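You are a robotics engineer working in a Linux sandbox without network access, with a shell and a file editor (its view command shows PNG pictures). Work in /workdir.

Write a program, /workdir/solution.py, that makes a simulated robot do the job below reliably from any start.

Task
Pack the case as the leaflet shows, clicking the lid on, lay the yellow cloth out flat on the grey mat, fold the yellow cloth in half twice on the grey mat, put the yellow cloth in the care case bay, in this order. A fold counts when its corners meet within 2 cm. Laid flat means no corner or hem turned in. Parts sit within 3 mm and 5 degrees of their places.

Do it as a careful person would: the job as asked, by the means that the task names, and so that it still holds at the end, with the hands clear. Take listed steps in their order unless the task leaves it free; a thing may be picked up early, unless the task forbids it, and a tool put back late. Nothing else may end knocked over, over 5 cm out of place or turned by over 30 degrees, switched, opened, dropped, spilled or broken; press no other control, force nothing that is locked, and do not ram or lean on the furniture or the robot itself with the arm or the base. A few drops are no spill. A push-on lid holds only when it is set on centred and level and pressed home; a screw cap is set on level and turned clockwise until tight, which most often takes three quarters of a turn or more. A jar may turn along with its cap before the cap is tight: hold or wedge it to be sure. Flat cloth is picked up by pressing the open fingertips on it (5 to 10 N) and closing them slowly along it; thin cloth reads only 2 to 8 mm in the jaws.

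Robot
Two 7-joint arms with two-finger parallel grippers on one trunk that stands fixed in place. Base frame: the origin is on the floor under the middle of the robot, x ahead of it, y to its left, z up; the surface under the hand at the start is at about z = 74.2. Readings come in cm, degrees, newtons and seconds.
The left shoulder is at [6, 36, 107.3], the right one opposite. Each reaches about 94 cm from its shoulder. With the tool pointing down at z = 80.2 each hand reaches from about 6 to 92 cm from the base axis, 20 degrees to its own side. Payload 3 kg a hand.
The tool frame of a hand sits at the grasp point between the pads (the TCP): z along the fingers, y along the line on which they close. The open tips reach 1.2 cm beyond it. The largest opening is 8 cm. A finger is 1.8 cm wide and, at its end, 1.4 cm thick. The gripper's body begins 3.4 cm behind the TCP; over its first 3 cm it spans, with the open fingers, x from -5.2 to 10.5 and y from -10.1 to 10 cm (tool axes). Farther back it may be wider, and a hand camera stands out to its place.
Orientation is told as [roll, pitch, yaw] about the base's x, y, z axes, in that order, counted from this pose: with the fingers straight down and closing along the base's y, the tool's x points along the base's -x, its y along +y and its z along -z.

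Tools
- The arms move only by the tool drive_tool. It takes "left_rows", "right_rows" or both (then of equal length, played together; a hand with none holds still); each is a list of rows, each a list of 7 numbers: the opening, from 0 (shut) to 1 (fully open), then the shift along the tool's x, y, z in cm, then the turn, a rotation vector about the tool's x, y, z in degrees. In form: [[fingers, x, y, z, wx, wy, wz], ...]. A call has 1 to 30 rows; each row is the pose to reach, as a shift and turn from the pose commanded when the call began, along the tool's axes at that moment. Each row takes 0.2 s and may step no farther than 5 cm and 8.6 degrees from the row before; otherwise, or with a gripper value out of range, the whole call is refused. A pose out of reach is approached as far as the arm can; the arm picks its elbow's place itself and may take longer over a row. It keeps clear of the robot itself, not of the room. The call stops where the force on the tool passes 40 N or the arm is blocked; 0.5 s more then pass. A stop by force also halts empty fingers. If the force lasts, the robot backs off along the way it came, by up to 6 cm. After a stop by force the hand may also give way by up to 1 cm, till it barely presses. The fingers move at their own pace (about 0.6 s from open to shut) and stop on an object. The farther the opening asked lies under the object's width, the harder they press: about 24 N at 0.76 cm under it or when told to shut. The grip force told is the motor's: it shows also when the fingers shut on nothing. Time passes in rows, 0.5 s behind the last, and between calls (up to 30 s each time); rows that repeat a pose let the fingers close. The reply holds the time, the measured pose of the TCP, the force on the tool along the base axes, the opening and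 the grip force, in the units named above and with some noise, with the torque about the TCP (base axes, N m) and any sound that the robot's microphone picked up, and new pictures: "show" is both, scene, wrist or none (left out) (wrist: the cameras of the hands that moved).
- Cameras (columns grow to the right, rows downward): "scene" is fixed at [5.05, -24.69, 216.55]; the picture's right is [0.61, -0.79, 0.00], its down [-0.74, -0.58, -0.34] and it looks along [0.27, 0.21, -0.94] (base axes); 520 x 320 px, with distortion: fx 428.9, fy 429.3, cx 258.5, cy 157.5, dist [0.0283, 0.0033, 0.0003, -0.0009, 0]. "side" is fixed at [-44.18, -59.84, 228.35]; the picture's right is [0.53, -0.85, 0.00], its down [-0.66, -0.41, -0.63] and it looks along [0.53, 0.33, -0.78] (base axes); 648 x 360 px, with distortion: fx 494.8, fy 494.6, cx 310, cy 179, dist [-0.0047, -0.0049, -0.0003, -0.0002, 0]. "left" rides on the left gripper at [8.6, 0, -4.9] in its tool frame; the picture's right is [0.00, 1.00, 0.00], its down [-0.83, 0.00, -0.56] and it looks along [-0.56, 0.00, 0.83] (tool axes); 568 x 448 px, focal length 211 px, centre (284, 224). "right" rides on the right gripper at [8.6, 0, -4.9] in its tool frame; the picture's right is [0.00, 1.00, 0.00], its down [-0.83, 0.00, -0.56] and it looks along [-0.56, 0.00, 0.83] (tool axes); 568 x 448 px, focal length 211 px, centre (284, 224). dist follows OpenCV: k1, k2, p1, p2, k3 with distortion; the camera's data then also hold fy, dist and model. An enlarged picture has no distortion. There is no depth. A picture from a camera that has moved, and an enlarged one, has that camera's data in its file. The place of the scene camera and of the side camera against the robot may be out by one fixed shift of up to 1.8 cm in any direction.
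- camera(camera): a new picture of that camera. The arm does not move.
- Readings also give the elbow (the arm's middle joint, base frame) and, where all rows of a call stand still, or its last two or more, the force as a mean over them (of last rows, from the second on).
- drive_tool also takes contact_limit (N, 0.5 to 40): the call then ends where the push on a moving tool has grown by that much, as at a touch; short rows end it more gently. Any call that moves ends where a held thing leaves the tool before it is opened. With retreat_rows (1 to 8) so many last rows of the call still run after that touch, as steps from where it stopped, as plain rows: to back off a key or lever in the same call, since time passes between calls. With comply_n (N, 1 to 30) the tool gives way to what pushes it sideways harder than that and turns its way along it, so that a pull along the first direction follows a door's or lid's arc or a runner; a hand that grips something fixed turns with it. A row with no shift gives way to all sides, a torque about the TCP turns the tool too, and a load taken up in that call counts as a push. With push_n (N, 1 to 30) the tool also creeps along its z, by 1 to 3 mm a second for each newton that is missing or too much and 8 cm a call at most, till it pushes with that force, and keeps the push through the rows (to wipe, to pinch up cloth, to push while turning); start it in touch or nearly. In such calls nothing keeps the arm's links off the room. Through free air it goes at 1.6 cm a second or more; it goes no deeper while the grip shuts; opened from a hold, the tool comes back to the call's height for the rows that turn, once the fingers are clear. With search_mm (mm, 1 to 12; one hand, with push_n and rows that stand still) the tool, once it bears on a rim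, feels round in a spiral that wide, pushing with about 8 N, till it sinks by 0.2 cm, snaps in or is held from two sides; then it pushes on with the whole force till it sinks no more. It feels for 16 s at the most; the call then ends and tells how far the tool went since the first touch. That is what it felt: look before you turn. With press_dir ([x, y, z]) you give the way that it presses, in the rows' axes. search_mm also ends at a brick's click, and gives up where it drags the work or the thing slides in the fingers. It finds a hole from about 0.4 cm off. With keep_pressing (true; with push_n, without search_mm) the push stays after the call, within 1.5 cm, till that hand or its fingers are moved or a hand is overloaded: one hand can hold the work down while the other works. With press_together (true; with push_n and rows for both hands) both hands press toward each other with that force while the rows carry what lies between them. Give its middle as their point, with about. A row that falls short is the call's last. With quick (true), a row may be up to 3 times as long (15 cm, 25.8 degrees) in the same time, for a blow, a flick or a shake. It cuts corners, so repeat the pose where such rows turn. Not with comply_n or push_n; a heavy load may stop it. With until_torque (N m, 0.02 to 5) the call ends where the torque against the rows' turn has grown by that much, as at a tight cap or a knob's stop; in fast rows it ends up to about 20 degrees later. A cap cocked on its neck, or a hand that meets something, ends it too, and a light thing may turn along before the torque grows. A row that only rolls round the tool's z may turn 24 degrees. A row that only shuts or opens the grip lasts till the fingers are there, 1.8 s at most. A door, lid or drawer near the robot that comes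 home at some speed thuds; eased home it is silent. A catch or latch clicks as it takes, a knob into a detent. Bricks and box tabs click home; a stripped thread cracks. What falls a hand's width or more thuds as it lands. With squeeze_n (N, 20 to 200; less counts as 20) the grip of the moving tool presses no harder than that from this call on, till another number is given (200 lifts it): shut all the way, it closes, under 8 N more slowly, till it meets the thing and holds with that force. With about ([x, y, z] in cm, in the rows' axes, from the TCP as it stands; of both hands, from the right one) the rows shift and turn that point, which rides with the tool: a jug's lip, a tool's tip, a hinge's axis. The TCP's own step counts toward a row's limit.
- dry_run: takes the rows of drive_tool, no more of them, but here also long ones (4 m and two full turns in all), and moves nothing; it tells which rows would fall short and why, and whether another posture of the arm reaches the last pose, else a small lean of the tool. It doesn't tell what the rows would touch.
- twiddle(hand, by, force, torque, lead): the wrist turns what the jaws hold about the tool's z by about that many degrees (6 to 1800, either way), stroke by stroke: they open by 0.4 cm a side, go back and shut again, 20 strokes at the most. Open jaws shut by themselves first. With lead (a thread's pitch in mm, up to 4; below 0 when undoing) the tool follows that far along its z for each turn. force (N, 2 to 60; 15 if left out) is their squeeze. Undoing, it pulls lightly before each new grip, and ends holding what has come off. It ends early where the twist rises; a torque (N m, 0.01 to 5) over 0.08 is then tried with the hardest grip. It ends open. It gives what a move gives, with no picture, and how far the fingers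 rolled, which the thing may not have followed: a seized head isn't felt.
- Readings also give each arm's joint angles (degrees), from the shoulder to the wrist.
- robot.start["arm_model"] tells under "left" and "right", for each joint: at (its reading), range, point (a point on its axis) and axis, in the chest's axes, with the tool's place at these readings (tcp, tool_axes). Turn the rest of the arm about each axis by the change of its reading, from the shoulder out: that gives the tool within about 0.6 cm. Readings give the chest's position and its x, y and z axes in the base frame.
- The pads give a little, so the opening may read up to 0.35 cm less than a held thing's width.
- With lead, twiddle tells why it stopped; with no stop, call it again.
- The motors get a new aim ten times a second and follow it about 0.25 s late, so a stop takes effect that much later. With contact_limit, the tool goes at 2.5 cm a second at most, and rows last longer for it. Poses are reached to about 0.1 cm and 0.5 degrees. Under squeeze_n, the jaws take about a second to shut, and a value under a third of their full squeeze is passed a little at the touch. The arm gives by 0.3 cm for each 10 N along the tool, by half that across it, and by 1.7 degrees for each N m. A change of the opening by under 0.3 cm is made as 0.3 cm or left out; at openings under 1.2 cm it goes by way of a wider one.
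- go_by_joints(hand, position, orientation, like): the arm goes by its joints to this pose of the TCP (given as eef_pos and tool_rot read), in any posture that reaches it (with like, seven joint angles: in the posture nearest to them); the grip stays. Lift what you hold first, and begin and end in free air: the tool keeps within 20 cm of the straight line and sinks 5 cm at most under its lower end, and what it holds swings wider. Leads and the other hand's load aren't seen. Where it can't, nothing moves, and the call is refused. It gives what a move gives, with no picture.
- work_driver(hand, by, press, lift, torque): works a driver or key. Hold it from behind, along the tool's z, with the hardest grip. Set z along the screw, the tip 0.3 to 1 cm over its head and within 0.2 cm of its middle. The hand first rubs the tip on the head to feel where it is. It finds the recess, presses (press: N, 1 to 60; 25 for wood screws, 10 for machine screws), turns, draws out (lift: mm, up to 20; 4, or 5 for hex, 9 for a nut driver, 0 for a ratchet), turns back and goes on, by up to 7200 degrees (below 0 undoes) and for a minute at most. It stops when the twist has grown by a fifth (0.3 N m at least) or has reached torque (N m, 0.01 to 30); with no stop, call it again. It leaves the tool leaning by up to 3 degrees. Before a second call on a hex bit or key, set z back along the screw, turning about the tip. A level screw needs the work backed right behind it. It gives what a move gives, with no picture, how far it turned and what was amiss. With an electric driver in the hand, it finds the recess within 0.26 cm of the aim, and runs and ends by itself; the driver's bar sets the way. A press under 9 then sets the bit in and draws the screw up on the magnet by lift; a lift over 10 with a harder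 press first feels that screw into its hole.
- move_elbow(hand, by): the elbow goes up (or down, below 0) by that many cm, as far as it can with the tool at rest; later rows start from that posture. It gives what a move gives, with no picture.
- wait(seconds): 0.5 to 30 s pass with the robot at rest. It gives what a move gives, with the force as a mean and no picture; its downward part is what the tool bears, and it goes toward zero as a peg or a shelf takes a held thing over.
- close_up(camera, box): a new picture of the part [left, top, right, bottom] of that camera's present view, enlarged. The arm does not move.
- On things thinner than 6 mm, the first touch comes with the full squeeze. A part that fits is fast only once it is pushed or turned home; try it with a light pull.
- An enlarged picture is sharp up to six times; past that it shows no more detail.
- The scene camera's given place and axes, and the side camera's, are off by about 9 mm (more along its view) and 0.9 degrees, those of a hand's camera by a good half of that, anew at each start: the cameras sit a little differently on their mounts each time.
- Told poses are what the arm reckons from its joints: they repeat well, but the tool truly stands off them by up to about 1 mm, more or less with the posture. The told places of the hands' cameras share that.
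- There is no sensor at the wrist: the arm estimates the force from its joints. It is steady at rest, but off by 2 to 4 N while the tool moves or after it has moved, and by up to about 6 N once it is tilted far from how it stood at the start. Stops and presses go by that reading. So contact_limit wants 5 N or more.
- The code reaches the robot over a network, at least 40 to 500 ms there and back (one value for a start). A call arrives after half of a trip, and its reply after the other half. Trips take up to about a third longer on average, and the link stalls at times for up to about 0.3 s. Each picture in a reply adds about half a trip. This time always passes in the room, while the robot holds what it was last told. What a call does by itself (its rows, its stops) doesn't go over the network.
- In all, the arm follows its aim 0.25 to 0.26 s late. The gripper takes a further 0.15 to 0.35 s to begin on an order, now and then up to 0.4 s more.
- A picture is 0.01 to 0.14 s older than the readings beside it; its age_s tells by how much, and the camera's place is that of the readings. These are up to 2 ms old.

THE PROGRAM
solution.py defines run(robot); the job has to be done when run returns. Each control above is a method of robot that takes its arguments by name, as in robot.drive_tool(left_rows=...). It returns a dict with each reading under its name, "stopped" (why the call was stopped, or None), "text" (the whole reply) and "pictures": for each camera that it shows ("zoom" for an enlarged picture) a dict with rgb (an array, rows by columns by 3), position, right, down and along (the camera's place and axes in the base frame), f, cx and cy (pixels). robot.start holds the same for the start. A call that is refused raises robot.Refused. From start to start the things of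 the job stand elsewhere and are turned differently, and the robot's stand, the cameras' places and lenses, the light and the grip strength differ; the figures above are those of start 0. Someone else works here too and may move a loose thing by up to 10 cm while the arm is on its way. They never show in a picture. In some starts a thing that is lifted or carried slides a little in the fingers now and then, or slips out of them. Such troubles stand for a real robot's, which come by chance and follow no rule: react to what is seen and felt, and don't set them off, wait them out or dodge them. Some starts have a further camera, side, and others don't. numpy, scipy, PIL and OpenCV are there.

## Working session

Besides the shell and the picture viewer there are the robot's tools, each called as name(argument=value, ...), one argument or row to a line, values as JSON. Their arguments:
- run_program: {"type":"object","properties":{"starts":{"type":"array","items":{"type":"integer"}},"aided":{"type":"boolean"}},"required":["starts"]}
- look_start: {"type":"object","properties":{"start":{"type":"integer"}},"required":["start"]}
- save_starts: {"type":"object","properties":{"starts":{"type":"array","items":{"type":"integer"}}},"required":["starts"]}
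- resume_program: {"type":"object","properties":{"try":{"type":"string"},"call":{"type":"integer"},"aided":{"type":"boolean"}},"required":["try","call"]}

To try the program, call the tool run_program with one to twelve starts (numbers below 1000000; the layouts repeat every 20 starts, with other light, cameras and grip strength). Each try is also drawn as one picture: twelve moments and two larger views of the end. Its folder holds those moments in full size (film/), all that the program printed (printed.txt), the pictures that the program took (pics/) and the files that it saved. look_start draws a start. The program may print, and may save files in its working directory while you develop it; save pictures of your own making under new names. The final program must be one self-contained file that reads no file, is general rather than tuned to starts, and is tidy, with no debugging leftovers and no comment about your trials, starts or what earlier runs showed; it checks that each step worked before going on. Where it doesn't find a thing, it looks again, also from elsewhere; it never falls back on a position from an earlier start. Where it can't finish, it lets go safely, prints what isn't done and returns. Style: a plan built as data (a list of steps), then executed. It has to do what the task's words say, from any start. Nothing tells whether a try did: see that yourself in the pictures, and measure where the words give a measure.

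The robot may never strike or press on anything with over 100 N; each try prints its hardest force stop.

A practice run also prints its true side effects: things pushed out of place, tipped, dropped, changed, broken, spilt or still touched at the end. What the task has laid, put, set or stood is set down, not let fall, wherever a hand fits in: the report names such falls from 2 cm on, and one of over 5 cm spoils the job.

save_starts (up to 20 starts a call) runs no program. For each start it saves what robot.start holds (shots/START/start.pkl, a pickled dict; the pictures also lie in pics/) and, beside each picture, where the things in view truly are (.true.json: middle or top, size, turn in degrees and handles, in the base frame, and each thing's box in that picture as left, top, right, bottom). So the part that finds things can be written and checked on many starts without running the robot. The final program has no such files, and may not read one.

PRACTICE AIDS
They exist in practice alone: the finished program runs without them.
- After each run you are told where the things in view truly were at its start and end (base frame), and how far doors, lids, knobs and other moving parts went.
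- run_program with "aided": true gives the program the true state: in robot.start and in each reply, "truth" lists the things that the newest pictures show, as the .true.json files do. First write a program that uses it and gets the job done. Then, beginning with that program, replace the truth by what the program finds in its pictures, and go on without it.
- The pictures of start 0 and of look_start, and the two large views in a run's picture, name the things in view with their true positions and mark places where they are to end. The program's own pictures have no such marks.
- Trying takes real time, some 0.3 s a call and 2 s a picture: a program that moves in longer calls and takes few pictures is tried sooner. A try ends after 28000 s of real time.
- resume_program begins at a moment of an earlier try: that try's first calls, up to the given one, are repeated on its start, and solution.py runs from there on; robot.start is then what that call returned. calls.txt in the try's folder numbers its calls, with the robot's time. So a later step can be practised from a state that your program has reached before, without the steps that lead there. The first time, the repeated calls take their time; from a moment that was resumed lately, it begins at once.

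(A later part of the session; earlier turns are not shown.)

```bash
cd /workdir; sed -n 1,135p src/s20_parts.py; grep -n "def \|^class " src/s50_pack.py; sed -n '/def seated/,/def pack/p' src/s50_pack.py
```

```text
# ---------------------------------------------------------------- the parts and the case

# Each colour as (middle, spread) of Picture.tones; further entries are the same colour in glare or shade.
COLOURS = {
    "black": [((-0.90, 0.05, -0.05), (0.40, 0.07, 0.09)), ((-0.40, 0.00, 0.01), (0.16, 0.05, 0.05))],
    "bristle": [((-0.70, 0.08, -0.06), (0.30, 0.06, 0.07))],
    "green": [((-0.45, -0.42, -0.22), (0.45, 0.16, 0.12))],
    "cream": [((0.15, 0.06, -0.11), (0.30, 0.06, 0.08))],
    "brass": [((-0.55, 0.33, -0.60), (0.35, 0.08, 0.17))],
    "beech": [((-0.35, 0.23, -0.38), (0.35, 0.05, 0.11))],
    "rouge": [((-0.60, 0.60, -0.15), (0.45, 0.12, 0.12))],
    "blue": [((-0.50, -0.35, 0.30), (0.50, 0.20, 0.17))],
    "wax": [((0.38, 0.14, -0.54), (0.25, 0.07, 0.16)), ((0.58, 0.08, -0.38), (0.15, 0.05, 0.09)),
            ((-0.03, 0.20, -0.67), (0.20, 0.04, 0.07))],
    "red": [((-0.60, 0.77, -0.18), (0.45, 0.13, 0.12)), ((-0.20, 0.55, -0.08), (0.30, 0.10, 0.08)),
            ((0.12, 0.36, -0.01), (0.22, 0.08, 0.06))],
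    "pine": [((0.25, 0.16, -0.30), (0.30, 0.07, 0.09))],
}
# The sides of a lying part are lit from above.
LIT_COLOURS = {
    "green": [((-0.25, -0.38, -0.18), (0.35, 0.14, 0.10))],
    "cream": [((0.52, 0.03, -0.06), (0.20, 0.05, 0.07))],
    "brass": [((0.25, 0.15, -0.42), (0.35, 0.08, 0.15))],
    "beech": [((0.15, 0.21, -0.32), (0.25, 0.05, 0.07))],
    "blue": [((-0.10, -0.35, 0.33), (0.35, 0.15, 0.12))],
}


def likeness(tones, colour, lit=False):
    shades = (COLOURS | LIT_COLOURS if lit else COLOURS)[colour]
    misfit = np.min([(((tones - middle) / spread) ** 2).sum(-1) for middle, spread in shades], 0)
    return np.exp(-0.25 * misfit).astype(np.float32)


@dataclass(frozen=True)
class Part:
    """A round part standing on its foot."""
    name: str
    profile: tuple  # (height, radius) from the foot up
    top: str        # the colour of its top
    bands: tuple    # (from, to, colour) up its side
    rings: tuple    # heights at which an edge runs round it
    grip: float     # height of the grasp point

    @property
    def height(self):
        return self.profile[-1][0]

    @property
    def radius(self):
        return max(r for _, r in self.profile)

    def radius_at(self, height):
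        return np.interp(height, *zip(*self.profile), left=0.0, right=0.0)

    @property
    def lying_height(self):
        return float(self.radius_at(2.0))

    def width_at(self, grip):
        """The width between the pads, gripped at this height."""
        return 2 * float(self.radius_at(np.arange(grip - 1.0, grip + 0.5, 0.05)).max())


TIN = Part("wax tin", ((0, 2.5), (3.45, 2.5), (3.6, 2.45)), "wax", (), (3.6,), 3.4)
LID = Part("red lid", ((0, 2.7), (1.15, 2.7), (1.3, 2.55)), "red", (), (0.05, 1.15), 1.4)
BOTTLE = Part("polish bottle", ((0, 1.7), (6.2, 1.7), (7.2, 1.03), (8.6, 1.03), (8.7, 0.95)), "black",
              ((1.7, 5.6, "cream"), (5.7, 7.1, "green")), (1.6, 5.65, 7.2, 8.6), 6.0)
ROUGE = Part("rouge stick", ((0, 1.15), (5.8, 1.15), (6.1, 0.95)), "rouge",
             ((0.4, 4.2, "blue"),), (0.25, 4.3, 5.8), 5.4)
BRUSH = Part("wax brush", ((0, 0.88), (4.1, 0.88), (4.11, 0.92), (5.4, 0.92), (7.15, 1.15), (7.6, 0.9)), "bristle",
             ((0.3, 4.0, "beech"), (4.2, 5.3, "brass"), (5.6, 7.1, "bristle")), (0.05, 4.1, 5.4, 7.15), 5.0)
PARTS = (TIN, LID, BOTTLE, ROUGE, BRUSH)

CASE_LENGTH, CASE_WIDTH, CASE_HEIGHT = 29.0, 24.0, 3.4
CASE_FLOOR, CASE_RACK = 0.6, 2.05  # heights over the table of its floor and of the rack with the holes
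BAY_MIDDLE, RACK_EDGE = -3.9, 6.2
HOLE_ROW = 9.97
HOLES = {BOTTLE: (8.58, 1.76), TIN: (2.03, 2.56), ROUGE: (-4.02, 1.2), BRUSH: (-8.92, 0.95)}  # (to the left, radius)


def standing_score(part, picture, tones, places, floor):
    """How well the colours fit the part standing at each place, and how much the picture tells there."""
    towards = picture.position[:2] - places
    distance = np.linalg.norm(towards, axis=-1, keepdims=True) + 1e-6
    towards = towards / distance
    across = np.stack([-towards[..., 1], towards[..., 0]], -1)

    def seen(image, spots):
        values = [picture.colours(at(places + r * (np.cos(a) * towards + np.sin(a) * across), floor + h), image)
                  for h, r, a in spots]
        return np.mean(values, 0)

    image = likeness(tones, part.top)
    radius = part.profile[-1][1]
    inside = seen(image, [(part.height, radius * k, a) for k in (0.35, 0.8) for a in np.arange(0, 6.2, np.pi / 4)])
    rim = float(part.radius_at(part.height - 0.5)) + 0.55
    outside = seen(image, [(part.height - 0.2, rim, a) for a in np.linspace(1.5, 2 * np.pi - 1.5, 7)])
    score, weight = inside - outside, np.ones(inside.shape)
    slant = np.clip(distance[..., 0] / (picture.position[2] - floor - part.height / 2) / 0.4, 0, 1) ** 2
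    for low, high, colour in part.bands:
        spots = [(h, part.radius_at(h), a) for h in np.linspace(low, high, 5)[1:-1] for a in (-0.6, 0, 0.6)]
        score = score + slant * seen(likeness(tones, colour), spots) / np.sqrt(len(part.bands))
        weight = weight + slant / np.sqrt(len(part.bands))
    return np.nan_to_num(score), np.where(np.isnan(score), 0, weight)


def find_standing(part, pictures, centre, half, floor, taken=()):
    """The place within `half` of `centre` where the part seems to stand, and its score from 0 to 1.

    `taken` lists (place, radius) of discs where it cannot be.
    """
    grid = Grid(centre, half, 3)
    places = grid.places()
    scores, weights = zip(*(standing_score(part, p, p.tones(), places, floor) for p in pictures))
    score = sum(scores) / (sum(weights) + 0.15 * len(pictures))
    for xy, radius in taken:
        score[np.linalg.norm(places - xy[:2], axis=-1) < radius + part.radius - 0.3] = 0
    cell, best = peak(score)
    return grid.places(cell), best


def behind(part, points, eye, margin):
    """Which points the part hides from the eye; all are given from its foot, along its own axes."""
    rays = (eye - points) / np.linalg.norm(eye - points, axis=1, keepdims=True)
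    path = points[:, None] + rays[:, None] * np.arange(0.15, 12, 0.15)[None, :, None]
    radii = part.radius_at(path[..., 2])
    return ((np.linalg.norm(path[..., :2], axis=-1) < radii + margin) & (radii > 0)).any(1)


def outline(part, foot, axis, eye):
    """Visible edge points of the part and the direction of the edge at each, in its own axes; and those axes."""
    sideways = unit(np.cross(axis, eye - foot))
    axes = np.stack([np.cross(sideways, axis), sideways, axis], 1)
    eye = (eye - foot) @ axes
3:def gap_to_box(local, radius, xs, ys):
9:def gaps_to(places, points):
16:class Hold:
25:    def pose(self, base, yaw):
30:class Packer:
33:    def __init__(self, bench):
39:    def survey(self, parts=PARTS, near=None):
67:    def spot(self, part, pictures, centre, half):
81:    def sight(self, hand, part, foot, reach=4.0):
92:    def touches_cloth(self, hand, part):
109:    def clearances(self, part, xy, yaw, opening):
124:    def best_yaw(self, hand, part, xy):
144:    def free_spot(self, hold):
161:    def carry_levels(self, hold, places):
175:    def pick(self, hand, part, high):
198:    def close_on(self, hold, grasp, proud):
216:    def let_go(self, hold):
224:    def kept(self, hold):
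247:    def carry(self, hold, base, yaw):
270:    def set_down(self, hold, spot=None, yaw=None):
283:    def stand_up(self, part):
320:    def fetch(self, part):
344:    def line_up(self, hold):
361:    def over_seat(self, hold, height):
370:    def insert(self, hold):
384:    def click_on(self, hold):
408:    def seated(self, part):
415:    def pack(self, part):
    def seated(self, part):
        """Whether the part is seen standing in its seat."""
        seat = self.bench.seat(part)
        xy = self.sight("right", part, seat, 1.0)
        note("seated", part.name, None if xy is None else xy - seat[:2])
        return xy is not None and np.linalg.norm(xy - seat[:2]) < 0.6

    def pack(self, part):
```

```bash
cd /workdir; sed -n '/^def find_case/,$p' src/s20_parts.py; sed -n 1,108p src/s50_pack.py
```

```text
def find_case(picture, table):
    """The case's rough frame, with `ahead` pointing from the bay to the holes."""
    grid = Grid(picture.position, 55, 2.5)
    pine = likeness(grid.view(picture, table + CASE_HEIGHT - 1, picture.tones()), "pine")
    case, step = find_rectangle(pine, grid, CASE_LENGTH, CASE_WIDTH, np.arange(-90, 90, 3))
    if step < 0.1:
        return None
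    return max((find_holes(picture, Frame(case.origin, case.yaw + flip), table, list(HOLES), 3.0, 6) for flip in (0, 180)),
               key=lambda result: result[1])[0]


def find_holes(picture, case, table, parts, shift, swing):
    """The frame near `case` in which these parts' holes look darkest against their rims, and by how much."""
    shade = picture.tones()[..., 0].copy()
    grid = Grid(case.world(HOLE_ROW, 0.0), shift, 5)
    ring = heading(np.arange(0, 360, 20)).T
    best = (case, -np.inf)
    for yaw in case.yaw + np.arange(-swing, swing + 0.1, 1.5):
        steps = []
        for left, radius in (HOLES[part] for part in parts):
            centres = (grid.places() + left * heading(yaw + 90))[:, :, None]
            inner, outer = (picture.colours(at(centres + r * ring, table + CASE_RACK), shade)
                            for r in (radius - 0.2, radius + 0.2))
            steps.append(np.clip(np.nan_to_num(outer - inner), -0.2, 0.2).mean(-1))
        cell, score = peak(np.mean(steps, 0))
        if score > best[1]:
            best = (Frame(grid.places(cell) - HOLE_ROW * heading(yaw), float(yaw)), score)
    return best


def fit_hole(picture, centre, radius, standing):
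    """The exact middle of a hole near `centre`, and the share of its rim that was found.

    `standing` lists (part, foot) of upright parts that may hide some of the rim.
    """
    angles = np.arange(0, 360, 6)
    rim, tangents = at(radius * heading(angles).T, 0.0), at(heading(angles + 90).T, 0.0)

    def model(near):
        shown = np.ones(len(rim), bool)
        for part, foot in standing:
            shown &= ~behind(part, rim + at(near, centre[2]) - foot, picture.position - foot, 0.2)
        shown |= shown.sum() < 10
        return lambda trial: (rim[shown] + at(trial, centre[2]), tangents[shown])

    return fit_edges(picture, model, centre[:2], (0.45, 0.25, 0.15, 0.1))


def fit_case(picture, case, table, parts, standing=(), focus=0.0):
    """The case's exact frame from these parts' holes, truest near the place `focus` of their row; or None."""
    lefts = np.array([HOLES[part][0] for part in parts])
    expected = at(case.world(HOLE_ROW, lefts), table + CASE_RACK)
    middles, shares = map(np.array, zip(*(fit_hole(picture, centre, HOLES[part][1], standing)
                                          for centre, part in zip(expected, parts))))
    found = shares > np.where(np.linalg.norm(middles - expected[:, :2], axis=1) < 0.3, 0.58, 0.8)
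    if not found[np.argmin(np.abs(lefts - focus))] and found.sum() < 2:
        return None
    lefts, middles, shares = lefts[found], middles[found], shares[found]
    yaw = bearing(np.polyfit(lefts, middles, 1)[0]) - 90 if np.ptp(lefts) > 10 else case.yaw
    origins = middles - Frame(np.zeros(2), yaw).world(HOLE_ROW, lefts)
    if np.ptp(origins, axis=0).max() > 0.5:
        return None
    return Frame(np.average(origins, 0, shares ** 4 / (4 + (lefts - focus) ** 2)), yaw)


# ---------------------------------------------------------------- the job: packing

def gap_to_box(local, radius, xs, ys):
    """Distance on the level from a disc to a box."""
    out = np.maximum([xs[0] - local[0], ys[0] - local[1]], [local[0] - xs[1], local[1] - ys[1]])
    return np.linalg.norm(np.maximum(out, 0)) + min(out.max(), 0) - radius


def gaps_to(places, points):
    """For each place, the distance on the level to the nearest of these points."""
    places = np.asarray(places, float)[..., None, :2]
    return np.linalg.norm(places - np.asarray(points)[:, :2], axis=-1).min(-1, initial=99.0)


@dataclass
class Hold:
    """A part in a hand: the hand's pitch, how far the part hangs below the TCP, and how far it reaches out."""
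    hand: str
    part: Part
    pitch: float
    depth: float
    radius: float
    width: float = 0.0

    def pose(self, base, yaw):
        """The pose of the hand that puts the part's underside there."""
        return pose(base, base[2] + self.depth, yaw, self.pitch)


class Packer:
    """Puts the parts into the case. The right hand serves the case; the left hands parts over by way of the mat."""

    def __init__(self, bench):
        self.bench, self.rig = bench, bench.rig
        self.mistaken = {part: [] for part in PARTS}  # places where a closer look did not find the part

    # looking

    def survey(self, parts=PARTS, near=None):
        """Finds these parts, standing or lying. It looks around `near` first, then from more sides until all are seen."""
        bench = self.bench
        views = [(hand, bench.mat.world(ahead, left), yaw) for hand, ahead, left, yaw in (
            ("left", -4, 34, 0), ("left", -6, 30, -75), ("right", -6, -6, 40), ("right", -4, -28, 0),
            ("left", -10, 38, 40), ("left", 4, 30, -130), ("right", -4, -14, -30), ("right", -12, -2, 110))]
        if near is not None:
            hand = "left" if self.rig.stretch("right", near) > REACH - 14 else "right"
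            views = [(hand, near, self.rig.easy_yaw(hand, near) + 45 * side) for side in (1, -1)] + views
        for part in parts:
            bench.feet.pop(part, None)
            bench.lying.pop(part, None)
        pictures = []
        for hand, target, yaw in views:
            pictures.append(bench.view(hand, at(target, bench.table), 38, yaw, 12, 25))
            if len(pictures) < 2:
                continue
            heap = cloth_places(pictures, bench.mat.world(0.0, 25.0), bench.table + 1.5)
            bench.heap = heap if len(heap) > 0.7 * len(bench.heap) else bench.heap
            for part in sorted(set(parts) - set(bench.feet), key=(LID, TIN, BOTTLE, ROUGE, BRUSH).index):
                self.spot(part, pictures, *((near, 18) if near is not None and len(pictures) == 2
                                            else (bench.mat.world(-2.0, 5.0), 55)))
            if len(bench.feet) == len(PARTS):
                return
            if len(pictures) == 4:
                self.mistaken = {part: [] for part in PARTS}
        raise Trouble("not found: " + ", ".join(part.name for part in PARTS if part not in bench.feet))

    def spot(self, part, pictures, centre, half):
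        """Notes where the part is, if these pictures show it plainly."""
        bench = self.bench
        taken = [(foot, other.radius) for other, foot in bench.feet.items()] + [(xy, 0.5) for xy in self.mistaken[part]]
        xy, score = find_standing(part, pictures, centre, half, bench.table, taken)
        note("survey", part.name, xy, score)
        if part.bands and score < 0.6:
            grasp, yaw, lying = find_lying(part, pictures, centre, half, bench.table)
            note("   lying", grasp, yaw, lying)
            if lying > max(score, 0.34):
                xy, score, bench.lying[part] = grasp, lying, yaw
        if part in bench.lying or score > (0.58 if part is TIN and gaps_to(xy, bench.heap) < 1 and len(pictures) < 4 else 0.4):
            bench.feet[part] = at(xy, bench.floor_at(xy, part.radius))

    def sight(self, hand, part, foot, reach=4.0):
        """The exact place of a part that stands within `reach` of `foot`, or None."""
        picture = self.rig.look(hand, foot + UP * part.height / 2, 3 + part.height / 3 + reach / 2)
        xy, score = find_standing(part, [picture], foot, reach, foot[2])
        if score < 0.22:
            note("sight", part.name, "none", score)
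            return None
        xy, share = fit_standing(part, picture, xy, foot[2])
        note("sight", part.name, xy, score, share, "err", xy - where(part.name)[:2])
        return xy if share > 0.55 else None

    def touches_cloth(self, hand, part):
        """Whether the cloth stands against the part. Where it may, a look from straight above tells."""
        bench = self.bench
        foot = bench.feet[part]
        if gaps_to(foot, bench.heap) > part.radius + 3.5:
            return False
        yaw = bearing(foot[:2] - self.rig.shoulder[hand])
        picture = bench.view(hand, foot + UP * 3, 24, yaw, 15 if self.rig.stretch(hand, foot) > 55 else 30, 18,
                             straight_down=True)
        heap = cloth_places([picture], foot, bench.table + 3)
        bench.heap = np.r_[bench.heap[gaps_to(bench.heap, [foot]) > 8],
                           heap[np.abs(gaps_to(heap, [foot]) - part.radius - 4.2) < 4]]
        note("cloth gap", part.name, gaps_to(foot, bench.heap) - part.radius)
        return gaps_to(foot, bench.heap) < part.radius + 1.2

    # planning
```

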